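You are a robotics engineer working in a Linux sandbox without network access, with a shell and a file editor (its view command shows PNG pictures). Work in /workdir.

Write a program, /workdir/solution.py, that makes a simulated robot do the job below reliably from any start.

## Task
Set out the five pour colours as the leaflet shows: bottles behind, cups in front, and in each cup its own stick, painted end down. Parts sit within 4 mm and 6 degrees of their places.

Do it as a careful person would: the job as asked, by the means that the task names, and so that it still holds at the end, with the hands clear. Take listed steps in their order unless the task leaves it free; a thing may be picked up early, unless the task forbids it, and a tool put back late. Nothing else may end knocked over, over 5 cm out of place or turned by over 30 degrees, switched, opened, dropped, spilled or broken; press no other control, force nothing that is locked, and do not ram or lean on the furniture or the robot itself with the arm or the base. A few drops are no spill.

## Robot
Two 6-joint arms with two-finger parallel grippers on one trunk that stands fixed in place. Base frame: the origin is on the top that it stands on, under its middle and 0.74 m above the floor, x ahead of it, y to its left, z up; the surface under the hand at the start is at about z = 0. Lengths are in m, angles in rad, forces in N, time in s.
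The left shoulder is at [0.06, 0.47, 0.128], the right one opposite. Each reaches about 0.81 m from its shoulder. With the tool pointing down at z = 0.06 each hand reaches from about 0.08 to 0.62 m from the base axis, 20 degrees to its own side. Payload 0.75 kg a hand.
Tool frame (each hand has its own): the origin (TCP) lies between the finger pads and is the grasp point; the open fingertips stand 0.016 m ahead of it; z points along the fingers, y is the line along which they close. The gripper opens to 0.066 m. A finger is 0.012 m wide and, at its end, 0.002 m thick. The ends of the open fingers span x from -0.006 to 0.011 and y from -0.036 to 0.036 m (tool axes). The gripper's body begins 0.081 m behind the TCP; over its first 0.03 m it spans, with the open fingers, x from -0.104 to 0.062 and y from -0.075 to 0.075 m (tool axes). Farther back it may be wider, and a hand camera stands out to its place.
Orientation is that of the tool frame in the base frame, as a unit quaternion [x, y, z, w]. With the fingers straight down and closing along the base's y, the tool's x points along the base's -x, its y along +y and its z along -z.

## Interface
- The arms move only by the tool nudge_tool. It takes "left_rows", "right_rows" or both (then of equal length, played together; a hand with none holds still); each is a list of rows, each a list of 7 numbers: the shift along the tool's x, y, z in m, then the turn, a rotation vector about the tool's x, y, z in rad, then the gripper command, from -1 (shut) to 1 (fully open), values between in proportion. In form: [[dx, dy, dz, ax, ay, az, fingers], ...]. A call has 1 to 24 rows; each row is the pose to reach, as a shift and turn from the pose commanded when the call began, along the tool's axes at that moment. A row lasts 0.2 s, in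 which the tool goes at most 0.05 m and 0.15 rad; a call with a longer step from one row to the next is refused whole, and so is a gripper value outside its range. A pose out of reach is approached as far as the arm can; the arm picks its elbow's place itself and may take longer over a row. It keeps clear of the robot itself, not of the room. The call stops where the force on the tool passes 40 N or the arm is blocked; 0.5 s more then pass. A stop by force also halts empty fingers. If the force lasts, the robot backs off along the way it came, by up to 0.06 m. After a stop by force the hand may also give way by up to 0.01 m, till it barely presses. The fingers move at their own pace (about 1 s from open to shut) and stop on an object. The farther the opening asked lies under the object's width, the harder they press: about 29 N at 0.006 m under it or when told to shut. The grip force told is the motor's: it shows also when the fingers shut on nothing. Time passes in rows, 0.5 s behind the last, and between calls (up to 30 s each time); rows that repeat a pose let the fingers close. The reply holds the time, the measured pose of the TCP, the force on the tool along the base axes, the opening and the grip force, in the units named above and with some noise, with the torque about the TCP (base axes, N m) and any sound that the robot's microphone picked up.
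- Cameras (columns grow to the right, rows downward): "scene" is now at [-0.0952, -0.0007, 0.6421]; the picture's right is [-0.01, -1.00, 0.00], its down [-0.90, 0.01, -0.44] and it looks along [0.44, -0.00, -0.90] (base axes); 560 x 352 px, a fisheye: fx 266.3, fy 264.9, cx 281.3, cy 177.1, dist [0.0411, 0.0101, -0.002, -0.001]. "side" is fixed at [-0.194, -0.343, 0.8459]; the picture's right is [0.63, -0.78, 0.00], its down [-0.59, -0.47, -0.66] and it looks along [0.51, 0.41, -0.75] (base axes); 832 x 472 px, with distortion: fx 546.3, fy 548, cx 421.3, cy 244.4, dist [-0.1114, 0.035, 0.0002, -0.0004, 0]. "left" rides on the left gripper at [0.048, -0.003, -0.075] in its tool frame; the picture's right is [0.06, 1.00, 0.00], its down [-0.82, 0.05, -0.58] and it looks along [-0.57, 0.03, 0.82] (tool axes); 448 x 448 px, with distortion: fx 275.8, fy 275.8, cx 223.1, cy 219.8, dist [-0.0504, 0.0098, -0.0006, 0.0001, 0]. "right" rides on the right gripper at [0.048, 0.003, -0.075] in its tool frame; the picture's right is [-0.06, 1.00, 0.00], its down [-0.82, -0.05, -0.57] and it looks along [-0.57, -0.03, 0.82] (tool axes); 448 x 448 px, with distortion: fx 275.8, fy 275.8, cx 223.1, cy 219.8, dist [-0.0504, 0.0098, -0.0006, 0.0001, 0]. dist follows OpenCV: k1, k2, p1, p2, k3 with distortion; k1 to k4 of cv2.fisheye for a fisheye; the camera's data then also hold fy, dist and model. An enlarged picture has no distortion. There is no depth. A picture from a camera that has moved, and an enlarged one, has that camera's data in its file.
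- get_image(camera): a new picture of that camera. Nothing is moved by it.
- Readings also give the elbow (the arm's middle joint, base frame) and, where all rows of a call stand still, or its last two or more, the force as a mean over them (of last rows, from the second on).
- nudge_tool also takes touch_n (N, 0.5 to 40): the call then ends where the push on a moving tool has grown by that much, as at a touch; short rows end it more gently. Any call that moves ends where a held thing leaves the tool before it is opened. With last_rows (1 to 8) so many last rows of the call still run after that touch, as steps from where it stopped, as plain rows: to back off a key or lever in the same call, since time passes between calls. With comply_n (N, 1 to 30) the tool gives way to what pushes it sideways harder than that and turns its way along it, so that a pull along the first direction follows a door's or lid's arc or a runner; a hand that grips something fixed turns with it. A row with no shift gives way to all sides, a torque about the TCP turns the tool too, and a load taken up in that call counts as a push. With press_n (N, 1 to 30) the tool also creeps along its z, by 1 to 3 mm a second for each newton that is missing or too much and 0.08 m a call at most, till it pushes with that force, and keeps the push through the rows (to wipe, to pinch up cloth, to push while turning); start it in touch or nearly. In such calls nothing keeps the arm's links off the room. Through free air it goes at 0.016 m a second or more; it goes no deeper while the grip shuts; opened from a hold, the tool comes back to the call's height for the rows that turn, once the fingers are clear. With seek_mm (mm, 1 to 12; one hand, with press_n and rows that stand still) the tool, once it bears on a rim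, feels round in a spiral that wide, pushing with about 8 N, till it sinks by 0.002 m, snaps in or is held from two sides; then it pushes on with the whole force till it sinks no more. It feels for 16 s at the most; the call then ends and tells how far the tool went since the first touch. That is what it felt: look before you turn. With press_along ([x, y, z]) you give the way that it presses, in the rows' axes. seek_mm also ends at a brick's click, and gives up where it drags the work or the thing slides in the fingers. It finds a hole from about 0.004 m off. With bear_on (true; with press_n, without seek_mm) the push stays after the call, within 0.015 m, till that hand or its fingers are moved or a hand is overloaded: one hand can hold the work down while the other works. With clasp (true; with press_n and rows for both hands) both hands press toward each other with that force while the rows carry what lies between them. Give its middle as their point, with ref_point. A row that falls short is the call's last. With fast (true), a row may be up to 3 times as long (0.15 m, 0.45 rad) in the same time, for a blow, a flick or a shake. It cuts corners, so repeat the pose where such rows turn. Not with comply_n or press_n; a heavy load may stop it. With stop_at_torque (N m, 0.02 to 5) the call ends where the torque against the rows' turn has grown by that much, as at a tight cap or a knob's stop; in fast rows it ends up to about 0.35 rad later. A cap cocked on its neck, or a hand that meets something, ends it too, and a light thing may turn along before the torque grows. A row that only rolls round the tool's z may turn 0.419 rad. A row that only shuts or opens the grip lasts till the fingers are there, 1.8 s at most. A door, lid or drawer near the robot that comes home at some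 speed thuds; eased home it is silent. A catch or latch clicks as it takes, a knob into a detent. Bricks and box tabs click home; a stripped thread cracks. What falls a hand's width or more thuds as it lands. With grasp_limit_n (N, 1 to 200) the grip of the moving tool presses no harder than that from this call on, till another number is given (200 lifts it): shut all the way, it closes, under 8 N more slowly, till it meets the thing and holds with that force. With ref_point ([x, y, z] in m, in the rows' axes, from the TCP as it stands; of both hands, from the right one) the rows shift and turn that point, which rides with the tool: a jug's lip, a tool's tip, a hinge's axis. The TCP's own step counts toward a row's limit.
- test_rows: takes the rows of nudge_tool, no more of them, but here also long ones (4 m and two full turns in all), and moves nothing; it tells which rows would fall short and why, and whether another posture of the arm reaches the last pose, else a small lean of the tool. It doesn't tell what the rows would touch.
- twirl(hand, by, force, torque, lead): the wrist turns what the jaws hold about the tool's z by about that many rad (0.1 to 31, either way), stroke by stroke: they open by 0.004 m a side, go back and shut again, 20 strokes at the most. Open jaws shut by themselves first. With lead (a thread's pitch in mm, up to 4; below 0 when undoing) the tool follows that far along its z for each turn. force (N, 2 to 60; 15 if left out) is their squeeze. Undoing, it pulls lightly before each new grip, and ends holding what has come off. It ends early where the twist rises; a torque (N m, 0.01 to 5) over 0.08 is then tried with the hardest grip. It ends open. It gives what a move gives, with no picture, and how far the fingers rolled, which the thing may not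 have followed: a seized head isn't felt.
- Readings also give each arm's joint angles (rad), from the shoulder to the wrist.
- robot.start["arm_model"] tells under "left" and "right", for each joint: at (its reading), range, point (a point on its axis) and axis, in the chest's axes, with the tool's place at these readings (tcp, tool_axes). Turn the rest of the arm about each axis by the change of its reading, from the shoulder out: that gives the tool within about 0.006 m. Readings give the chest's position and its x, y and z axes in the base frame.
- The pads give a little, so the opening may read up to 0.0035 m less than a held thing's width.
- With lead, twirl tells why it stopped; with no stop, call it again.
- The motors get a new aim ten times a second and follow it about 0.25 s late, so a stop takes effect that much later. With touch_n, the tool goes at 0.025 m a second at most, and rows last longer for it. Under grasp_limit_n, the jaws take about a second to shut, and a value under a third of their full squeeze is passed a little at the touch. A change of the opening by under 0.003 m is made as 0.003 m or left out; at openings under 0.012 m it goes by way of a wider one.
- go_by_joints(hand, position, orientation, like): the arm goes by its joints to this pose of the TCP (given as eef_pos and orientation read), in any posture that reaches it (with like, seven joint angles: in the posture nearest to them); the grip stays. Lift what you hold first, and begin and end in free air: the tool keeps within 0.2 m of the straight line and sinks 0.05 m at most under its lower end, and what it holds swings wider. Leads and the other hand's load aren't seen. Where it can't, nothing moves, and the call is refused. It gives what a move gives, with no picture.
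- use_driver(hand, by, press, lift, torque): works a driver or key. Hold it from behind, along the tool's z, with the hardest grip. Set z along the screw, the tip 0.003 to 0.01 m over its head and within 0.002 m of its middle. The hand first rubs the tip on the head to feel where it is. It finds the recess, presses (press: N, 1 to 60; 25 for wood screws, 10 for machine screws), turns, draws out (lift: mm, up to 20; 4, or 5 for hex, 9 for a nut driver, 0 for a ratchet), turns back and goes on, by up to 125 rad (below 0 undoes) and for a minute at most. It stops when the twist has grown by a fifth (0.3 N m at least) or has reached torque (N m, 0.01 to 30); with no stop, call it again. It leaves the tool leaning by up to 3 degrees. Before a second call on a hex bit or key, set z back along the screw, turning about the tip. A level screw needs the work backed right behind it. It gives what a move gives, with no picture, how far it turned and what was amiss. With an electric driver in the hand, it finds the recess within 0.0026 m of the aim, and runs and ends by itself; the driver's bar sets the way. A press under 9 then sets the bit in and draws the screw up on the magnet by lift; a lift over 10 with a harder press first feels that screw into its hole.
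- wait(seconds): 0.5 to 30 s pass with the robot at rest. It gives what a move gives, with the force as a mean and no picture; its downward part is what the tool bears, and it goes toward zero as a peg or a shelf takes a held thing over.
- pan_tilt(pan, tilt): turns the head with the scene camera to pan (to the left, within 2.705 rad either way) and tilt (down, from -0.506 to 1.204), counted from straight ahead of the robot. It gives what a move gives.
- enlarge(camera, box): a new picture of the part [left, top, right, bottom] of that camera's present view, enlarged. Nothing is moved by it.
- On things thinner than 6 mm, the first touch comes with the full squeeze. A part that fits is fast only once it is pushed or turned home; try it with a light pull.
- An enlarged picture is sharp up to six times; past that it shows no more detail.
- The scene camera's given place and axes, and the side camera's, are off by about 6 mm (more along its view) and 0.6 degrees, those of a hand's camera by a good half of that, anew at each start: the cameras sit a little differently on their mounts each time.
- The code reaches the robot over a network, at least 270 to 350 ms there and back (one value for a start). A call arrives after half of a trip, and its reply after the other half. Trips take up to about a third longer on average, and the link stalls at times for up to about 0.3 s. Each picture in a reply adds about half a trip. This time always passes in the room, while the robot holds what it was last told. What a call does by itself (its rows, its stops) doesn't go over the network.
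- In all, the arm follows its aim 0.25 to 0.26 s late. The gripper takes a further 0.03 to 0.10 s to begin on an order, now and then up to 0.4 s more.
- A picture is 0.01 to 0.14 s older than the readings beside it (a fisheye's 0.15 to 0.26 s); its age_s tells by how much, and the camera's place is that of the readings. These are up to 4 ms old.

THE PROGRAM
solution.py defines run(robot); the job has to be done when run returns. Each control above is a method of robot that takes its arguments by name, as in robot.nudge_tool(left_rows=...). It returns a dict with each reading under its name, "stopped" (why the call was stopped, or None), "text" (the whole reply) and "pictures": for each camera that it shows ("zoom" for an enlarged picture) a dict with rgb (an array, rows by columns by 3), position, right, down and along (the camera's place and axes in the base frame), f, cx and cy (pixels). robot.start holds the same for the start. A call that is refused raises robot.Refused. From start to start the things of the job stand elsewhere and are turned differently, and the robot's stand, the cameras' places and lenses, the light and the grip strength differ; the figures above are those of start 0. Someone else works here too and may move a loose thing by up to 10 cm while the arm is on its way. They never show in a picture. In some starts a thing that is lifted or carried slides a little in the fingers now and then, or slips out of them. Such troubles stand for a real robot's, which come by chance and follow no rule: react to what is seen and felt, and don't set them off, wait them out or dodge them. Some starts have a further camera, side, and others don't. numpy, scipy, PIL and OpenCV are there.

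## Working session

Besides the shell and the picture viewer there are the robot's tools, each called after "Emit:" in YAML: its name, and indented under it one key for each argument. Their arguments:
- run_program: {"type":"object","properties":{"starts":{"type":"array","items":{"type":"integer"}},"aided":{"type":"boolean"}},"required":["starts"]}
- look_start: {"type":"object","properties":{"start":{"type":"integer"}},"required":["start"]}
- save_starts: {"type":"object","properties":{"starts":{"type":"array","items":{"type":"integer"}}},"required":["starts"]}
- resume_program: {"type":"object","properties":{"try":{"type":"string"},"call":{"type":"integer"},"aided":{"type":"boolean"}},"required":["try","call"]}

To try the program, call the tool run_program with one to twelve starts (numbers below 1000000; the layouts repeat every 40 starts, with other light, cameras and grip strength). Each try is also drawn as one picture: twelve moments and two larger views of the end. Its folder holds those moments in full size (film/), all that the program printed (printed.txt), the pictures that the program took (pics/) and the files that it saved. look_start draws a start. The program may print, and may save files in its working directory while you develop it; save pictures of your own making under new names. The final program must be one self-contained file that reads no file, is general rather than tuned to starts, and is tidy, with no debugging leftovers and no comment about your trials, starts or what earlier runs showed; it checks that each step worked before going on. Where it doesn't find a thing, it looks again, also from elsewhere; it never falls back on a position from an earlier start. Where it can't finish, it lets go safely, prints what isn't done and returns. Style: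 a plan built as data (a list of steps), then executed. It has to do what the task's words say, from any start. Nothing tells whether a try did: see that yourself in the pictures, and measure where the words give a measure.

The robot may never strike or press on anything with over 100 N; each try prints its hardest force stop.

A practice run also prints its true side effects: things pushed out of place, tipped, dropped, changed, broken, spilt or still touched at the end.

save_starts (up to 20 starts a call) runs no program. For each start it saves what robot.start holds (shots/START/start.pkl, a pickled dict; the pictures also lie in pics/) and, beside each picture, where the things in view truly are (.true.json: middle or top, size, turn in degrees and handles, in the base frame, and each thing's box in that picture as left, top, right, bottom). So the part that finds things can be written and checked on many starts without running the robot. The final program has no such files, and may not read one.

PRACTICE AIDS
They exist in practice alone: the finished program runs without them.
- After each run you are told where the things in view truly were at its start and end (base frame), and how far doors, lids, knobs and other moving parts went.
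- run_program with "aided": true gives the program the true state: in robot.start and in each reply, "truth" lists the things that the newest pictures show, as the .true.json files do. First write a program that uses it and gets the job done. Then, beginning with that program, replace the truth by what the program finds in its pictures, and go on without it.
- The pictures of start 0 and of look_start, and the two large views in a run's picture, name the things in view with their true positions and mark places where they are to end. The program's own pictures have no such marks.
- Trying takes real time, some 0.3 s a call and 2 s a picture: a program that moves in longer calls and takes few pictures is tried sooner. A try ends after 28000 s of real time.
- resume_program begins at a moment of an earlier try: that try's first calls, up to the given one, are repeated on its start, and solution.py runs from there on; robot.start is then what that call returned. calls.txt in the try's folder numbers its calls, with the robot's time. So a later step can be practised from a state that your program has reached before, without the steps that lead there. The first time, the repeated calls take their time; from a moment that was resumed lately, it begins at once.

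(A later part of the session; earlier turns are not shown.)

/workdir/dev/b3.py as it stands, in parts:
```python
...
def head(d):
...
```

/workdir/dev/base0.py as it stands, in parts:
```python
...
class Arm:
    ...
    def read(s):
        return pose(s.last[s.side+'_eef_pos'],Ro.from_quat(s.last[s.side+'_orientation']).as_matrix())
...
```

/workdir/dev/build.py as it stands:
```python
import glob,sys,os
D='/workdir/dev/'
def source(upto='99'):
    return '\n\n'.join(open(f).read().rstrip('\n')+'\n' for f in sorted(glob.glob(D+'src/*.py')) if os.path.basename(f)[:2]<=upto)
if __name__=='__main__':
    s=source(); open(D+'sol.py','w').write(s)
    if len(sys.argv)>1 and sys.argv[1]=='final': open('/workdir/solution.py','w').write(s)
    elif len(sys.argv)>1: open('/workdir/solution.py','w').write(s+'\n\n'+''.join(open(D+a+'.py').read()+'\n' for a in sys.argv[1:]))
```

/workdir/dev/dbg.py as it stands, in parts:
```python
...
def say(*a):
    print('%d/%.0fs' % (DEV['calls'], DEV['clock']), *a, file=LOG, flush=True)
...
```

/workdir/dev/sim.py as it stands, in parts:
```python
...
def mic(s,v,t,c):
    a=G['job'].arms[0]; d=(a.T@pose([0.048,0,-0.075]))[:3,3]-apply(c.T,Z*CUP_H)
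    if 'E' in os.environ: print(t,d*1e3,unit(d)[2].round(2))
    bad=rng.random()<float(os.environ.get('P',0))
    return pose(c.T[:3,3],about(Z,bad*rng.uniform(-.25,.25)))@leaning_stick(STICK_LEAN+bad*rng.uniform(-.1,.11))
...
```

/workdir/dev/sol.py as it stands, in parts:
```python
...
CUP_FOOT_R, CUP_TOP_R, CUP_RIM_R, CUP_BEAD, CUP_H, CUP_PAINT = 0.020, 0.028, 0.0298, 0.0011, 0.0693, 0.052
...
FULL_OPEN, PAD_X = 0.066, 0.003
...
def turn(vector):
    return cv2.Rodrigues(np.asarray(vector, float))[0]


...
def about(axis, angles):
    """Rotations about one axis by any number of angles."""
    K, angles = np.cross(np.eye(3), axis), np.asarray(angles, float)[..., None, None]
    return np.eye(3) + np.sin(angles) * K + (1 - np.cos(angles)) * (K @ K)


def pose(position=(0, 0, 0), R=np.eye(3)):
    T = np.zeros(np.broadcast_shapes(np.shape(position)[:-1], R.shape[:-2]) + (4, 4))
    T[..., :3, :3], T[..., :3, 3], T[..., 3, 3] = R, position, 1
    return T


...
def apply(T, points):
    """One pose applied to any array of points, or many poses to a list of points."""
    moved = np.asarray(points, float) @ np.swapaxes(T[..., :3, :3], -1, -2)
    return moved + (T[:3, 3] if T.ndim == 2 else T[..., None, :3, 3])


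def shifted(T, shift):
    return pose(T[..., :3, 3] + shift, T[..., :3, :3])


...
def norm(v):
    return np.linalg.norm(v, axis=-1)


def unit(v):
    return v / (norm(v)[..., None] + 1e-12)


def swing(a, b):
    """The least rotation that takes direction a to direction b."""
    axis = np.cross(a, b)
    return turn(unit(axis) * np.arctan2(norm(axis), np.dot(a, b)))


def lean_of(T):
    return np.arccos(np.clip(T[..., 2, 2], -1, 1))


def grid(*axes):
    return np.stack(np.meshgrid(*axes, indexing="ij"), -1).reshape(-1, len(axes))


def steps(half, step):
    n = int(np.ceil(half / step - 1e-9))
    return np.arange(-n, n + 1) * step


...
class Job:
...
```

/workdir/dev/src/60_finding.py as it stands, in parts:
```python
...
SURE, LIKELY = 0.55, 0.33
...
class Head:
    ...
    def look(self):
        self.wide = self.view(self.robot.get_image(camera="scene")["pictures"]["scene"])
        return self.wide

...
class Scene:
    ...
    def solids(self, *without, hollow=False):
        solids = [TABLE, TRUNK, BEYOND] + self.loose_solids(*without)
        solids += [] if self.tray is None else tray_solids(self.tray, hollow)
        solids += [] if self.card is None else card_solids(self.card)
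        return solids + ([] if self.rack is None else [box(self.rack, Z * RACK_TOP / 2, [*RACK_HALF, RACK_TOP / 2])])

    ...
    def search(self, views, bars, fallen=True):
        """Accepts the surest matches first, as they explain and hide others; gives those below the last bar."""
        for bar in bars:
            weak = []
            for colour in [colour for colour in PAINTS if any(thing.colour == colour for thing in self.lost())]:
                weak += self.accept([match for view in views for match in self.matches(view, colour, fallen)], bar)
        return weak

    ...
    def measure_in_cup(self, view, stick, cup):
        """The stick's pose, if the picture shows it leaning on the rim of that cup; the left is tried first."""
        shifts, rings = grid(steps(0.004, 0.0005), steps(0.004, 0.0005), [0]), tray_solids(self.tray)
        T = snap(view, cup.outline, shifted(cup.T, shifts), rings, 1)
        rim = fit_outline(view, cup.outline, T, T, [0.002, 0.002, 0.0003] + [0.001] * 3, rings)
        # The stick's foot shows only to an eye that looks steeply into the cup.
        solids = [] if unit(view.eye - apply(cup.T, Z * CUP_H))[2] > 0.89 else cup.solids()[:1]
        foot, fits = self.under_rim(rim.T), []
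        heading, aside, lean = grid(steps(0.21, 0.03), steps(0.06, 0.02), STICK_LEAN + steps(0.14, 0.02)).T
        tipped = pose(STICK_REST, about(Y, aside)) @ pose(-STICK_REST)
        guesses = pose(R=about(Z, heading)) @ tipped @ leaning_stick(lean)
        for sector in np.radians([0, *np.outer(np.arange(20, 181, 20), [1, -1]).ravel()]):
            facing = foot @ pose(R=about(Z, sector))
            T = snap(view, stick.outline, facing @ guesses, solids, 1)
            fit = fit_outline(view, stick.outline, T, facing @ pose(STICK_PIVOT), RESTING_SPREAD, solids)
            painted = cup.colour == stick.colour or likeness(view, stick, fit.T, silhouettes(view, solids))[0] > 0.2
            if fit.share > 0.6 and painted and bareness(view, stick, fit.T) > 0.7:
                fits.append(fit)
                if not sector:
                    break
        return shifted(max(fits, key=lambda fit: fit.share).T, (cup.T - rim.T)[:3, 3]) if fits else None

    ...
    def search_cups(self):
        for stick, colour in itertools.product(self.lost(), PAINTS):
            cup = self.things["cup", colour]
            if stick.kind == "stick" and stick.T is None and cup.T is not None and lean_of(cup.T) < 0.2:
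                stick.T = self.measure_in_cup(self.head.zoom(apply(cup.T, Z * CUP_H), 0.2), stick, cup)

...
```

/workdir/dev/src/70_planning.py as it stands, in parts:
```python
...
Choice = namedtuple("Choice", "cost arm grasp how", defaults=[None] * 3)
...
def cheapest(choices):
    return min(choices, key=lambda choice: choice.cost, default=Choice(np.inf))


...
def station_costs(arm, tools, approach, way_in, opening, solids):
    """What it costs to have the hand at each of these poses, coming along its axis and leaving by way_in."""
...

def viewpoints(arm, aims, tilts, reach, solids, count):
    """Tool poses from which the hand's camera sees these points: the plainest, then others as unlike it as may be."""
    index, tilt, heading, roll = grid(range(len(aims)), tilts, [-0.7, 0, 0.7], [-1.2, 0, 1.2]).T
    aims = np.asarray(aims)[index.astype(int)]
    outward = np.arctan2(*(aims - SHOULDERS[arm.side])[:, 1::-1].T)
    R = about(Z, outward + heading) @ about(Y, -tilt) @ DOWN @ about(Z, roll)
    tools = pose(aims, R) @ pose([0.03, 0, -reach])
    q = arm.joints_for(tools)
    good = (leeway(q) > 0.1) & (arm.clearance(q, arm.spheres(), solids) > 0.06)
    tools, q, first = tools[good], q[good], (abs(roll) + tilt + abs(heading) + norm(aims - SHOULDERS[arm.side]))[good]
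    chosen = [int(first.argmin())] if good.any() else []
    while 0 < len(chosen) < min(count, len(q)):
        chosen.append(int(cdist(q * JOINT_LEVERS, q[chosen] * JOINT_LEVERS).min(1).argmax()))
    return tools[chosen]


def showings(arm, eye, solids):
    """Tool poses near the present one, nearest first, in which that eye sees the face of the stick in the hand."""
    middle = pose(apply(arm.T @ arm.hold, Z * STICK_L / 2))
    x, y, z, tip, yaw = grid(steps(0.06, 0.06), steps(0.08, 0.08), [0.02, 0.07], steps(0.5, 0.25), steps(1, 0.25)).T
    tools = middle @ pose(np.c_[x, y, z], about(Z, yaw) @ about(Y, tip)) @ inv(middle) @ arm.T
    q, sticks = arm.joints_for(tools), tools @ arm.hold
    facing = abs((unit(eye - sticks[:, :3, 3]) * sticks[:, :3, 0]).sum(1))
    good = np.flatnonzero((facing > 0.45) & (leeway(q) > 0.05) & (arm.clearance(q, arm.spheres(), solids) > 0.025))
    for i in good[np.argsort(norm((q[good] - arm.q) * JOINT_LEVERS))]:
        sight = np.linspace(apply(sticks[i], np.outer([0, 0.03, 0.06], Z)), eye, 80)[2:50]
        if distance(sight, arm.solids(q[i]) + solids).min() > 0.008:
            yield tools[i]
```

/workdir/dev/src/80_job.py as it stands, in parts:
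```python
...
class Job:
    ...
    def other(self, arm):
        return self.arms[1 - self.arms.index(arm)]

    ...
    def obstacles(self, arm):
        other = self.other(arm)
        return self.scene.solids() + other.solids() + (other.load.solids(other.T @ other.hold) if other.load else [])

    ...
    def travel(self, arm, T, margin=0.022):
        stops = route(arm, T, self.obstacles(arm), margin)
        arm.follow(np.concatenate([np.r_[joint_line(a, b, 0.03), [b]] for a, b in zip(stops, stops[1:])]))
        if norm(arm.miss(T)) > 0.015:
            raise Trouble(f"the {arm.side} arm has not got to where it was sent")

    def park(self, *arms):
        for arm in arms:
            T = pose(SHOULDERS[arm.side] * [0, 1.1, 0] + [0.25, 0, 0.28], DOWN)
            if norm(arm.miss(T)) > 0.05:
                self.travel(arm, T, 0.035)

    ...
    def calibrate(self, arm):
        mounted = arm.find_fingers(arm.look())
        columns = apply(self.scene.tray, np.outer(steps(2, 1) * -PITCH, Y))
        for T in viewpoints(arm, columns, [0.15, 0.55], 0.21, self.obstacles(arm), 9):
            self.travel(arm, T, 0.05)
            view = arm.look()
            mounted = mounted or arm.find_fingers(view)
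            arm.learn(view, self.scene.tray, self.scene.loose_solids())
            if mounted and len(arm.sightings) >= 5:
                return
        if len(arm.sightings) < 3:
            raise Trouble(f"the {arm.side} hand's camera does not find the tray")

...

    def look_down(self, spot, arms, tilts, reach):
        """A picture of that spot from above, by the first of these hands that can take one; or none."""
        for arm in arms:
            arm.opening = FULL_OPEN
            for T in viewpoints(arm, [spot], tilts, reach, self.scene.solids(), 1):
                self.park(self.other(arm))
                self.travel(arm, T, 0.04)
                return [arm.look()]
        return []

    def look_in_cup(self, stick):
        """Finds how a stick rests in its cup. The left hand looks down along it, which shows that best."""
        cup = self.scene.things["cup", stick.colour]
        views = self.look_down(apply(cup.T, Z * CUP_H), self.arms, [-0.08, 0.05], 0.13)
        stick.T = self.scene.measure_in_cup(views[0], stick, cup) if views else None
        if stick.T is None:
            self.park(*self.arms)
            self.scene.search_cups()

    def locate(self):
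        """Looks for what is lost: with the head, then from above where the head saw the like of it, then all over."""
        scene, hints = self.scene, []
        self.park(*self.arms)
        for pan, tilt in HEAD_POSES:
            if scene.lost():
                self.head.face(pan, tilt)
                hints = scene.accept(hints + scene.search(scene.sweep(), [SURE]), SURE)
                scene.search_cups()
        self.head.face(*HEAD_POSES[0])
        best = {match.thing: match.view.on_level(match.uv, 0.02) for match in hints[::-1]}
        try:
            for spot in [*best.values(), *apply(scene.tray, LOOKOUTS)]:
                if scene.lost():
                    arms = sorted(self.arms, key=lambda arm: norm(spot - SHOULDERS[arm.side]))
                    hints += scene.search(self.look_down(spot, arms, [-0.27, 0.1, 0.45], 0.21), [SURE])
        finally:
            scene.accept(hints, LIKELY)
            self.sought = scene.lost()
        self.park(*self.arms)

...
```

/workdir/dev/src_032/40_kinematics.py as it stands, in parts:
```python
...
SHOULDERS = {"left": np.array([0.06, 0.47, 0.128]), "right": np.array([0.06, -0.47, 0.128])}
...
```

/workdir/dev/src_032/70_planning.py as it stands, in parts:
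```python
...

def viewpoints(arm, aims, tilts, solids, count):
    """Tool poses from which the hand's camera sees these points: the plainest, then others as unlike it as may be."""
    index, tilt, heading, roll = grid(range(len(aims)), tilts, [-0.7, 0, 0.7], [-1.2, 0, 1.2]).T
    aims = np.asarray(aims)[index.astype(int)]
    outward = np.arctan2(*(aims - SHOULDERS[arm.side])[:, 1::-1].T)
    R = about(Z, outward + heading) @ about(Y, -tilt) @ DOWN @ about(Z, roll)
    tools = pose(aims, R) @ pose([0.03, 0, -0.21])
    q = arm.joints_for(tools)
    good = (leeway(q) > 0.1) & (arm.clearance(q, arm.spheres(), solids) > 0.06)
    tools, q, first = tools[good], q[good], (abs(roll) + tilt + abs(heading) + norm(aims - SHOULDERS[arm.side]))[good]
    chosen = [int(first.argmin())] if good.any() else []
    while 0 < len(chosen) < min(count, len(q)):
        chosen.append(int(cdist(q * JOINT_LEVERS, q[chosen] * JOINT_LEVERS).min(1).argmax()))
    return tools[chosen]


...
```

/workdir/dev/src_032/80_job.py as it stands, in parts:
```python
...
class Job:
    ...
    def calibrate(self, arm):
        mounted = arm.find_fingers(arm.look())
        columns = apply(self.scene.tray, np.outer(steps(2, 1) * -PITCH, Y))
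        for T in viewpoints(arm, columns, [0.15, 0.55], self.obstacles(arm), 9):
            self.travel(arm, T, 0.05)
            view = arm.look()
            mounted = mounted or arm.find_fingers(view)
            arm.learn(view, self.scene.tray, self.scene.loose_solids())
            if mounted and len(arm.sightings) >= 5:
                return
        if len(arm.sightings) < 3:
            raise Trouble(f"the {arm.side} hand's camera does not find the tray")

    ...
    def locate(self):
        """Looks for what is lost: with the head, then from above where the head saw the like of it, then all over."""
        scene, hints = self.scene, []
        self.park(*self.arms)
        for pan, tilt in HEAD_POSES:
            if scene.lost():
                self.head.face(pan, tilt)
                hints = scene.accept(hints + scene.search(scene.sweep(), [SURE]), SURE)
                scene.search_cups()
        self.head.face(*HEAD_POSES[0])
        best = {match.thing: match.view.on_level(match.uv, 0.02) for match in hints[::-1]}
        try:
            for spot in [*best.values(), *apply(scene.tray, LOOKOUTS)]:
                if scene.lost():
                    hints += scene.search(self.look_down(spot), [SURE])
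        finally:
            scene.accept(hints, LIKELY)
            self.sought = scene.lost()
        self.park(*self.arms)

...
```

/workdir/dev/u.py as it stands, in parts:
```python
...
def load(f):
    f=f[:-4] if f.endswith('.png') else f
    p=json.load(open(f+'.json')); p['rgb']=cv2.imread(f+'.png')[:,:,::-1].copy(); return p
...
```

```bash
cd /workdir/dev; python3 - <<'E'
def edit(p,pairs):
    s=open(p).read()
    for a,b in pairs:
        assert s.count(a)==1,a
        s=s.replace(a,b)
    open(p,'w').write(s)
edit('src/70_planning.py',[('def viewpoints(arm, aims, tilts, reach, solids, count):','def viewpoints(arm, aims, tilts, solids, count):'),('pose([0.03, 0, -reach])','pose([0.03, 0, -0.21])'),
('''def showings(''','''def peering(arm, eye, spot, solids):
    """The easiest tool pose that has the hand's camera at eye, with the spot in view just beyond the fingertips."""
    R = swing(Z, unit(spot - eye)) @ about(Z, np.arange(24) * np.pi / 12) @ about(Y, 0.36)
    tools = pose(eye, R) @ pose(-arm.mount[:3, 3])
    costs = station_costs(arm, tools, 0, 0 * Z, FULL_OPEN, solids)
    return Choice(costs.min(), arm, tools[costs.argmin()])


def showings(''')])
edit('src/80_job.py',[
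('[0.15, 0.55], 0.21, self.obstacles(arm), 9)','[0.15, 0.55], self.obstacles(arm), 9)'),
('''    def look_down(self, spot, arms, tilts, reach):
        """A picture of that spot from above, by the first of these hands that can take one; or none."""
        for arm in arms:
            arm.opening = FULL_OPEN
            for T in viewpoints(arm, [spot], tilts, reach, self.scene.solids(), 1):
                self.park(self.other(arm))
                self.travel(arm, T, 0.04)
                return [arm.look()]
        return []
''','''    def look_from(self, arm, T):
        self.park(self.other(arm))
        arm.opening = FULL_OPEN
        self.travel(arm, T, 0.04)
        return arm.look()

    def look_down(self, spot):
        """A picture of that spot from above, by the nearer hand that can take one; or none."""
        for arm in sorted(self.arms, key=lambda arm: norm(spot - SHOULDERS[arm.side])):
            for T in viewpoints(arm, [spot], [-0.27, 0.1, 0.45], self.scene.solids(), 1):
                return [self.look_from(arm, T)]
        return []
'''),
('''        """Finds how a stick rests in its cup. The left hand looks down along it, which shows that best."""
        cup = self.scene.things["cup", stick.colour]
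        views = self.look_down(apply(cup.T, Z * CUP_H), self.arms, [0, 0.25], 0.13)
        stick.T = self.scene.measure_in_cup(views[0], stick, cup) if views else None
        if stick.T is None:
            self.park(*self.arms)
            self.scene.search_cups()
''','''        """Finds how a stick rests in its cup: best by a hand that looks down nearly along it, else by the head."""
        scene, cup = self.scene, self.scene.things["cup", stick.colour]
        rim = apply(cup.T, Z * CUP_H)
        cost, arm, T, _ = cheapest(peering(arm, rim + [-0.03, 0.055, 0.2], rim, scene.solids()) for arm in self.arms)
        stick.T = scene.measure_in_cup(self.look_from(arm, T), stick, cup) if cost < np.inf else None
        if stick.T is None:
            self.park(*self.arms)
            scene.search_cups()
'''),
('''                    arms = sorted(self.arms, key=lambda arm: norm(spot - SHOULDERS[arm.side]))
                    hints += scene.search(self.look_down(spot, arms, [-0.27, 0.1, 0.45], 0.21), [SURE])
''','''                    hints += scene.search(self.look_down(spot), [SURE])
'''),
])
edit('src/60_finding.py',[('grid(steps(0.004, 0.0005), steps(0.004, 0.0005), [0]), tray_solids','grid(steps(0.006, 0.0005), steps(0.006, 0.0005), [0]), tray_solids')])
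edit('sim.py',[("a=G['job'].arms[0]; d=(a.T@pose([0.048,0,-0.075]))[:3,3]-apply(c.T,Z*CUP_H)","a=min(G['job'].arms,key=lambda a:norm((a.T-c.T)[:3,3])); d=(a.T@a.mount)[:3,3]-apply(c.T,Z*CUP_H)"),("print(t,d*1e3,unit(d)[2].round(2))","print(t,a.side,d*1e3,a.q,'tilt %.0f z %.3f'%(180-np.degrees(lean_of(a.T)),a.T[2,3]))")])
E
grep -n "mount" off.py; sed -n '/def hand_spheres/,/^def /p' src/40_kinematics.py; python3 build.py; python3 lint.py; (E=1 timeout 560 python3 sim.py 1 3 1 > s1.txt 2>&1 &) ; E=1 timeout 560 python3 sim.py 33 35 1 > s2.txt 2>&1; sleep 5; cat s1.txt s2.txt | cut -c1-220
```

```text
def hand_spheres(opening):
    return np.r_[filling(gripper_solids(np.eye(4), opening)), grid([0], [0], [-0.16, -0.2], [0.038])]


def rod(start, end, radius):
unused top peering
unused top run
Traceback (most recent call last):
  File "/workdir/dev/sim.py", line 75, in <module>
    for st in plan: G['what']=st.colour[:3]+st.kind[0]; job.carry_out(st)
                                                        ~~~~~~~~~~~~~^^^^
  File "/workdir/dev/sol.py", line 2079, in carry_out
    self.persist(f"{step.colour} {step.kind}", lambda: self.advance(step))
    ~~~~~~~~~~~~^^^^^^^^^^^^^^^^^^^^^^^^^^^^^^^^^^^^^^^^^^^^^^^^^^^^^^^^^^
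  File "/workdir/dev/sol.py", line 2067, in persist
    if action():
       ~~~~~~^^
  File "/workdir/dev/sol.py", line 2079, in <lambda>
    self.persist(f"{step.colour} {step.kind}", lambda: self.advance(step))
                                                       ~~~~~~~~~~~~^^^^^^
  File "/workdir/dev/sol.py", line 2013, in advance
    self.deliver(self.holder(thing), goal)
    ~~~~~~~~~~~~^^^^^^^^^^^^^^^^^^^^^^^^^^
  File "/workdir/dev/sol.py", line 1988, in deliver
    self.place(arm, goal, choice.grasp)
    ~~~~~~~~~~^^^^^^^^^^^^^^^^^^^^^^^^^
  File "/workdir/dev/sim.py", line 55, in place
    def place(s,a,g,grasp): G['picks'].append('>%s%.1f'%('_' if lean_of(g.T)>.8 else '^' if g.T[2,3]<.008 else '',s.leaving(a,g).cost)); _place(s,a,g,grasp)
                                                                                                                                         ~~~~~~^^^^^^^^^^^^^
  File "/workdir/dev/sol.py", line 1854, in place
    self.rest_stick(arm, T)
    ~~~~~~~~~~~~~~~^^^^^^^^
  File "/workdir/dev/sol.py", line 1862, in rest_stick
    self.leave(arm)
    ~~~~~~~~~~^^^^^
  File "/workdir/dev/sol.py", line 1824, in leave
    self.look_in_cup(thing)
    ~~~~~~~~~~~~~~~~^^^^^^^
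  File "/workdir/dev/sol.py", line 1743, in look_in_cup
    views = self.look_down(apply(cup.T, Z * CUP_H), self.arms, [-0.08, 0.05], 0.13)
  File "/workdir/dev/sol.py", line 1734, in look_down
    for T in viewpoints(arm, [spot], tilts, reach, self.scene.solids(), 1):
             ~~~~~~~~~~^^^^^^^^^^^^^^^^^^^^^^^^^^^^^^^^^^^^^^^^^^^^^^^^^^^
TypeError: viewpoints() takes 5 positional arguments but 6 were given
Traceback (most recent call last):
  File "/workdir/dev/sim.py", line 75, in <module>
    for st in plan: G['what']=st.colour[:3]+st.kind[0]; job.carry_out(st)
                                                        ~~~~~~~~~~~~~^^^^
  File "/workdir/dev/sol.py", line 2079, in carry_out
    self.persist(f"{step.colour} {step.kind}", lambda: self.advance(step))
    ~~~~~~~~~~~~^^^^^^^^^^^^^^^^^^^^^^^^^^^^^^^^^^^^^^^^^^^^^^^^^^^^^^^^^^
  File "/workdir/dev/sol.py", line 2067, in persist
    if action():
       ~~~~~~^^
  File "/workdir/dev/sol.py", line 2079, in <lambda>
    self.persist(f"{step.colour} {step.kind}", lambda: self.advance(step))
                                                       ~~~~~~~~~~~~^^^^^^
  File "/workdir/dev/sol.py", line 2013, in advance
    self.deliver(self.holder(thing), goal)
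    ~~~~~~~~~~~~^^^^^^^^^^^^^^^^^^^^^^^^^^
  File "/workdir/dev/sol.py", line 1988, in deliver
    self.place(arm, goal, choice.grasp)
    ~~~~~~~~~~^^^^^^^^^^^^^^^^^^^^^^^^^
  File "/workdir/dev/sim.py", line 55, in place
    def place(s,a,g,grasp): G['picks'].append('>%s%.1f'%('_' if lean_of(g.T)>.8 else '^' if g.T[2,3]<.008 else '',s.leaving(a,g).cost)); _place(s,a,g,grasp)
                                                                                                                                         ~~~~~~^^^^^^^^^^^^^
  File "/workdir/dev/sol.py", line 1854, in place
    self.rest_stick(arm, T)
    ~~~~~~~~~~~~~~~^^^^^^^^
  File "/workdir/dev/sol.py", line 1862, in rest_stick
    self.leave(arm)
    ~~~~~~~~~~^^^^^
  File "/workdir/dev/sol.py", line 1824, in leave
    self.look_in_cup(thing)
    ~~~~~~~~~~~~~~~~^^^^^^^
  File "/workdir/dev/sol.py", line 1743, in look_in_cup
    views = self.look_down(apply(cup.T, Z * CUP_H), self.arms, [-0.08, 0.05], 0.13)
  File "/workdir/dev/sol.py", line 1734, in look_down
    for T in viewpoints(arm, [spot], tilts, reach, self.scene.solids(), 1):
             ~~~~~~~~~~^^^^^^^^^^^^^^^^^^^^^^^^^^^^^^^^^^^^^^^^^^^^^^^^^^^
TypeError: viewpoints() takes 5 positional arguments but 6 were givenTraceback (most recent call last):
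  File "<stdin>", line 17, in <module>
  File "<stdin>", line 4, in edit
AssertionError:         """Finds how a stick rests in its cup. The left hand looks down along it, which shows that best."""
        cup = self.scene.things["cup", stick.colour]
        views = self.look_down(apply(cup.T, Z * CUP_H), self.arms, [0, 0.25], 0.13)
        stick.T = self.scene.measure_in_cup(views[0], stick, cup) if views else None
        if stick.T is None:
            self.park(*self.arms)
            self.scene.search_cups()
```

```bash
cd /workdir/dev; cat > edt.py <<'E'
def edit(p,pairs):
    s=open(p).read()
    for a,b in pairs:
        assert s.count(a)==1,a
        s=s.replace(a,b)
    open(p,'w').write(s)
E
python3 - <<'E'
from edt import edit
edit('src/80_job.py',[
('[0.15, 0.55], 0.21, self.obstacles(arm), 9)','[0.15, 0.55], self.obstacles(arm), 9)'),
('''    def look_down(self, spot, arms, tilts, reach):
        """A picture of that spot from above, by the first of these hands that can take one; or none."""
        for arm in arms:
            arm.opening = FULL_OPEN
            for T in viewpoints(arm, [spot], tilts, reach, self.scene.solids(), 1):
                self.park(self.other(arm))
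                self.travel(arm, T, 0.04)
                return [arm.look()]
        return []
''','''    def look_from(self, arm, T):
        self.park(self.other(arm))
        arm.opening = FULL_OPEN
        self.travel(arm, T, 0.04)
        return arm.look()

    def look_down(self, spot):
        """A picture of that spot from above, by the nearer hand that can take one; or none."""
        for arm in sorted(self.arms, key=lambda arm: norm(spot - SHOULDERS[arm.side])):
            for T in viewpoints(arm, [spot], [-0.27, 0.1, 0.45], self.scene.solids(), 1):
                return [self.look_from(arm, T)]
        return []
'''),
('''        """Finds how a stick rests in its cup. The left hand looks down along it, which shows that best."""
        cup = self.scene.things["cup", stick.colour]
        views = self.look_down(apply(cup.T, Z * CUP_H), self.arms, [-0.08, 0.05], 0.13)
        stick.T = self.scene.measure_in_cup(views[0], stick, cup) if views else None
        if stick.T is None:
            self.park(*self.arms)
            self.scene.search_cups()
''','''        """Finds how a stick rests in its cup: best by a hand that looks down nearly along it, else by the head."""
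        scene, cup = self.scene, self.scene.things["cup", stick.colour]
        rim = apply(cup.T, Z * CUP_H)
        cost, arm, T, _ = cheapest(peering(arm, rim + [-0.03, 0.055, 0.2], rim, scene.solids()) for arm in self.arms)
        stick.T = scene.measure_in_cup(self.look_from(arm, T), stick, cup) if cost < np.inf else None
        if stick.T is None:
            self.park(*self.arms)
            scene.search_cups()
'''),
('''                    arms = sorted(self.arms, key=lambda arm: norm(spot - SHOULDERS[arm.side]))
                    hints += scene.search(self.look_down(spot, arms, [-0.27, 0.1, 0.45], 0.21), [SURE])
''','''                    hints += scene.search(self.look_down(spot), [SURE])
'''),
])
edit('src/60_finding.py',[('grid(steps(0.004, 0.0005), steps(0.004, 0.0005), [0]), tray_solids','grid(steps(0.006, 0.0005), steps(0.006, 0.0005), [0]), tray_solids')])
edit('sim.py',[("a=G['job'].arms[0]; d=(a.T@pose([0.048,0,-0.075]))[:3,3]-apply(c.T,Z*CUP_H)","a=min(G['job'].arms,key=lambda a:norm((a.T-c.T)[:3,3])); d=(a.T@a.mount)[:3,3]-apply(c.T,Z*CUP_H)"),("print(t,d*1e3,unit(d)[2].round(2))","print(t,a.side,d*1e3,a.q,'tilt %.0f z %.3f'%(180-np.degrees(lean_of(a.T)),a.T[2,3]))")])
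E
cat off.py | head -30; python3 build.py; python3 lint.py; (E=1 timeout 560 python3 sim.py 1 3 1 > s1.txt 2>&1 &) ; E=1 timeout 560 python3 sim.py 33 35 1 > s2.txt 2>&1; sleep 5; cat s1.txt s2.txt | cut -c1-220 | tail -60
```

```text
# offline world from truth
from u import *
import sol,os
class FakeRobot:
    def __init__(s,i): s.start=pickle.load(open(f'/workdir/shots/{i}/start.pkl','rb'))
def world(i):
    th=truth(i); sc=Scene(None); shift=th['stick','teal'][1]-0.037
    sc.tray=pose([0.2955,0.15+shift,0]); sc.rack=pose([0.455,-0.043+shift,0]); sc.order=list(PAINTS)
    for f in glob.glob(f'/workdir/shots/{i}/pics/*.true.json'):
        for t in json.load(open(f))['things']:
            if 'leaflet' in t['name']: sc.card=pose(np.array(t['centre'])*[1,1,0],about(Z,np.radians(t['yaw']+90)))@pose(-X*0.0965)
    if sc.card is None: sc.card=pose([0.545,0.15+shift,0])
    for k,t in sc.things.items(): t.T=pose(th[k]*[1,1,0]+Z*RACK_FLOOR*(k[0]=='stick')) if k in th else None
    r=FakeRobot(i); arms=[Arm(r,s) for s in('left','right')]
    for a in arms: a.q=a.joints_for(pose([0.25,0.52*np.sign(SHOULDERS[a.side][1]),0.28],DOWN))
    return sc,arms,shift
def goal_of(sc,kind,col):
    if kind=='stick': return Goal(sc.tray@pose(socket_centre('cup',col)+[0,-0.012,0.004],about(X,-STICK_LEAN)@about(Z,np.pi/2)),np.array([0,0.012,0.08]))
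    return Goal(sc.tray@pose(socket_centre(kind,col)),Z*(RINGS[kind].top-BOARD_TOP+0.008))
def tilt(g): return round(np.degrees(np.arctan2(-g[2,0],-g[2,2])))
if __name__=='__main__':
  for i in map(int,sys.argv[1:]):
    sc,arms,shift=world(i); print('layout',i,round(shift,2),[len(viewpoints(a,sc.tray,sc.solids(),5)) for a in arms]); t0=time.time()
    for kind,cols in(('bottle',(2,3,1,4,0)),('cup',(4,3,2,1,0)),('stick',(1,2,0,4,3))):
        o=[]
        for c in cols:
            t=sc.things[kind,sc.order[c]]; g=goal_of(sc,kind,c); S=sc.solids(t)
            if t.T is None: continue
            if 'S' in os.environ and kind!='stick': t.T=g.T; continue
            ch=transfer(arms,t,STANDING[kind],t.T,g,S); s='%s %s %s %.1f'%(t.colour[:3],ch.arm.side[0] if ch.cost<9e9 else '-',tilt(ch.grasp) if ch.cost<9e9 else '',ch.cost)
unused top run
the teal stick left [-30.2  55.  199.8] [-0.8 -0.2  1.9 -0.1  1.6  0.1] tilt 5 z 0.203
the violet stick left [-29.6  55.3 199.6] [-1.   0.   1.7 -0.   1.6  0.1] tilt 3 z 0.204
the copper stick left [-30.   55.  200.7] [-0.3 -0.3  2.  -0.3  1.6 -0. ] tilt 14 z 0.203
the gold stick left [-29.8  55.  198.6] [-1.3  0.5  0.9  0.1  1.8  0.3] tilt 11 z 0.202
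the berry stick left [-29.8  54.8 200.1] [-1.1  0.2  1.3 -0.   1.7 -0. ] tilt 3 z 0.204
the copper stick left [-30.2  54.7 199.2] [-0.3 -0.3  2.  -0.3  1.6 -0. ] tilt 14 z 0.201
the teal stick left [-30.   55.  200.3] [-0.8 -0.2  1.9 -0.1  1.6  0.1] tilt 5 z 0.204
the violet stick left [-29.9  55.  199.5] [-1.   0.   1.7 -0.   1.6  0.1] tilt 3 z 0.204
the berry stick left [-29.7  55.4 200. ] [-1.1  0.2  1.3 -0.   1.7 -0. ] tilt 3 z 0.204
the gold stick left [-30.   55.3 200. ] [-1.3  0.5  0.9  0.1  1.8  0.3] tilt 10 z 0.204
1 0.00 undone [] t 39 route 28 max 9.3 way 43.6 top 0.17 34 ['hand:vios']
the teal stick left [-29.4  55.6 199.7] [-1.1  0.1  1.6 -0.   1.6 -0. ] tilt 3 z 0.204
the violet stick left [-30.4  54.6 199.4] [-1.2  0.3  1.2  0.   1.7  0.1] tilt 6 z 0.204
the copper stick left [-30.1  54.7 200.1] [-0.9 -0.2  1.8 -0.   1.5  0.1] tilt 3 z 0.205
the gold stick right [-30.6  55.1 199.7] [1.  0.4 1.1 0.1 1.8 1.6] tilt 10 z 0.204
the berry stick left [-29.8  55.1 199.5] [-1.3  0.6  0.8  0.2  1.8  0.5] tilt 15 z 0.203
the copper stick left [-30.2  55.  200.9] [-0.9 -0.2  1.8 -0.   1.5  0.1] tilt 3 z 0.206
the teal stick left [-30.7  54.5 199.8] [-1.1  0.1  1.6 -0.   1.6 -0. ] tilt 3 z 0.204
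the violet stick left [-30.   55.  199.5] [-1.2  0.3  1.2  0.   1.7  0.1] tilt 6 z 0.204
the berry stick left [-29.4  54.9 198.9] [-1.3  0.6  0.8  0.2  1.8  0.5] tilt 15 z 0.202
the gold stick right [-29.5  55.3 199.4] [1.  0.4 1.1 0.1 1.8 1.6] tilt 10 z 0.204
2 -0.10 undone [] t 48 route 37 max 7.0 way 48.2 top 0.17 34 ['hand:vios', 'hand:cops']
Counter({'stops2': 50, 'stops3': 37, 'stops4': 23, 'stops5': 7})
the teal stick left [-29.5  55.3 200. ] [-0.9 -0.   1.7 -0.1  1.4  0. ] tilt 5 z 0.204
the violet stick left [-29.8  54.7 199.7] [-1.   0.2  1.4  0.   1.5  0.1] tilt 3 z 0.204
the copper stick left [-29.9  55.2 200.1] [-0.6 -0.2  1.9 -0.1  1.4  0.1] tilt 10 z 0.203
the gold stick left [-30.4  54.9 200.7] [-1.1  0.6  0.8 -0.3  1.5 -0.9] tilt 19 z 0.201
the berry stick left [-30.5  54.6 199.8] [-1.1  0.5  1.   0.   1.6  0. ] tilt 3 z 0.204
the copper stick left [-30.3  55.2 200. ] [-0.6 -0.2  1.9 -0.1  1.4  0.1] tilt 10 z 0.203
the teal stick left [-30.3  55.2 200.3] [-0.9 -0.   1.7 -0.1  1.4  0. ] tilt 6 z 0.204
the violet stick left [-30.1  54.8 199.8] [-1.   0.2  1.4  0.   1.5  0.1] tilt 3 z 0.204
the berry stick left [-29.9  54.9 199.3] [-1.1  0.5  1.   0.   1.6  0. ] tilt 3 z 0.203
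the gold stick left [-30.3  55.1 200.4] [-1.1  0.6  0.8 -0.3  1.5 -0.9] tilt 19 z 0.201
33 -0.05 undone [] t 43 route 30 max 5.4 way 45.8 top 0.17 34 ['hand:vios', 'hand:cops']
the teal stick left [-29.9  54.7 199.8] [-1.   0.1  1.6 -0.   1.6  0.1] tilt 3 z 0.204
the violet stick left [-30.5  55.4 199.5] [-1.1  0.3  1.2 -0.   1.7 -0. ] tilt 3 z 0.203
the copper stick left [-30.2  54.8 200.7] [-0.8 -0.1  1.8 -0.1  1.6  0. ] tilt 5 z 0.204
the gold stick left [-29.3  54.9 199. ] [-1.1  0.6  1.  -0.4  1.4 -1.5] tilt 26 z 0.196
the berry stick left [-30.7  54.7 200.1] [-1.3  0.6  0.8  0.2  1.8  0.6] tilt 15 z 0.203
the copper stick left [-29.8  55.3 200.5] [-0.8 -0.1  1.8 -0.1  1.6  0. ] tilt 5 z 0.204
the teal stick left [-30.2  54.9 199.7] [-1.   0.1  1.6 -0.   1.6  0.1] tilt 3 z 0.204
the violet stick left [-29.8  55.2 199.4] [-1.1  0.3  1.2 -0.   1.7 -0. ] tilt 3 z 0.203
the berry stick left [-30.2  54.5 199.3] [-1.3  0.6  0.8  0.2  1.8  0.6] tilt 15 z 0.202
the gold stick left [-30.2  54.9 199.5] [-1.1  0.5  1.  -0.4  1.4 -1.5] tilt 26 z 0.197
34 -0.10 undone [] t 48 route 36 max 6.3 way 47.8 top 0.21 34 ['hand:vios', 'hand:cops']
Counter({'stops2': 46, 'stops3': 44, 'stops4': 27, 'stops5': 4})
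```

```bash
cd /workdir/dev; cat skew.py; cat > skew.py <<'E'
# test: in two of three starts the first set-down of each stick is off
_place0 = Job.place
def _place1(s, arm, goal, grasp):
    rng = DEV.setdefault('rng', np.random.default_rng(int(s.scene.tray[0, 3] * 1e7) % 1000))
    on = DEV.setdefault('skew', rng.random() < 0.6)
    if on and arm.load.kind == 'stick' and lean_of(goal.T) < 0.6:
        d = np.array([rng.uniform(-0.004, 0.004), rng.uniform(-0.007, 0.002), 0]); say('SKEW', d * 1e3)
        goal = goal._replace(T=shifted(goal.T, d) @ pose(Z * 0.07) @ pose(R=turn(X * rng.normal() * 0.03)) @ pose(-Z * 0.07))
    _place0(s, arm, goal, grasp)
Job.place = _place1
E
python3 build.py dbg skew
```

```text
# ---- test aid: lets sticks go off their place so that straighten gets exercised
_place = Job.place
def _skewed(s, arm, goal, grasp):
    if arm.load.kind == 'stick' and lean_of(goal.T) < 0.8:
        DEV['n'] = DEV.get('n', int(abs(s.robot.start['left_eef_pos'][0]) * 1e4)) + 1
        goal = goal._replace(T=shifted(goal.T, X * 0.0028 * (-1) ** DEV['n']))
    return _place(s, arm, goal, grasp)
Job.place = _skewed
```

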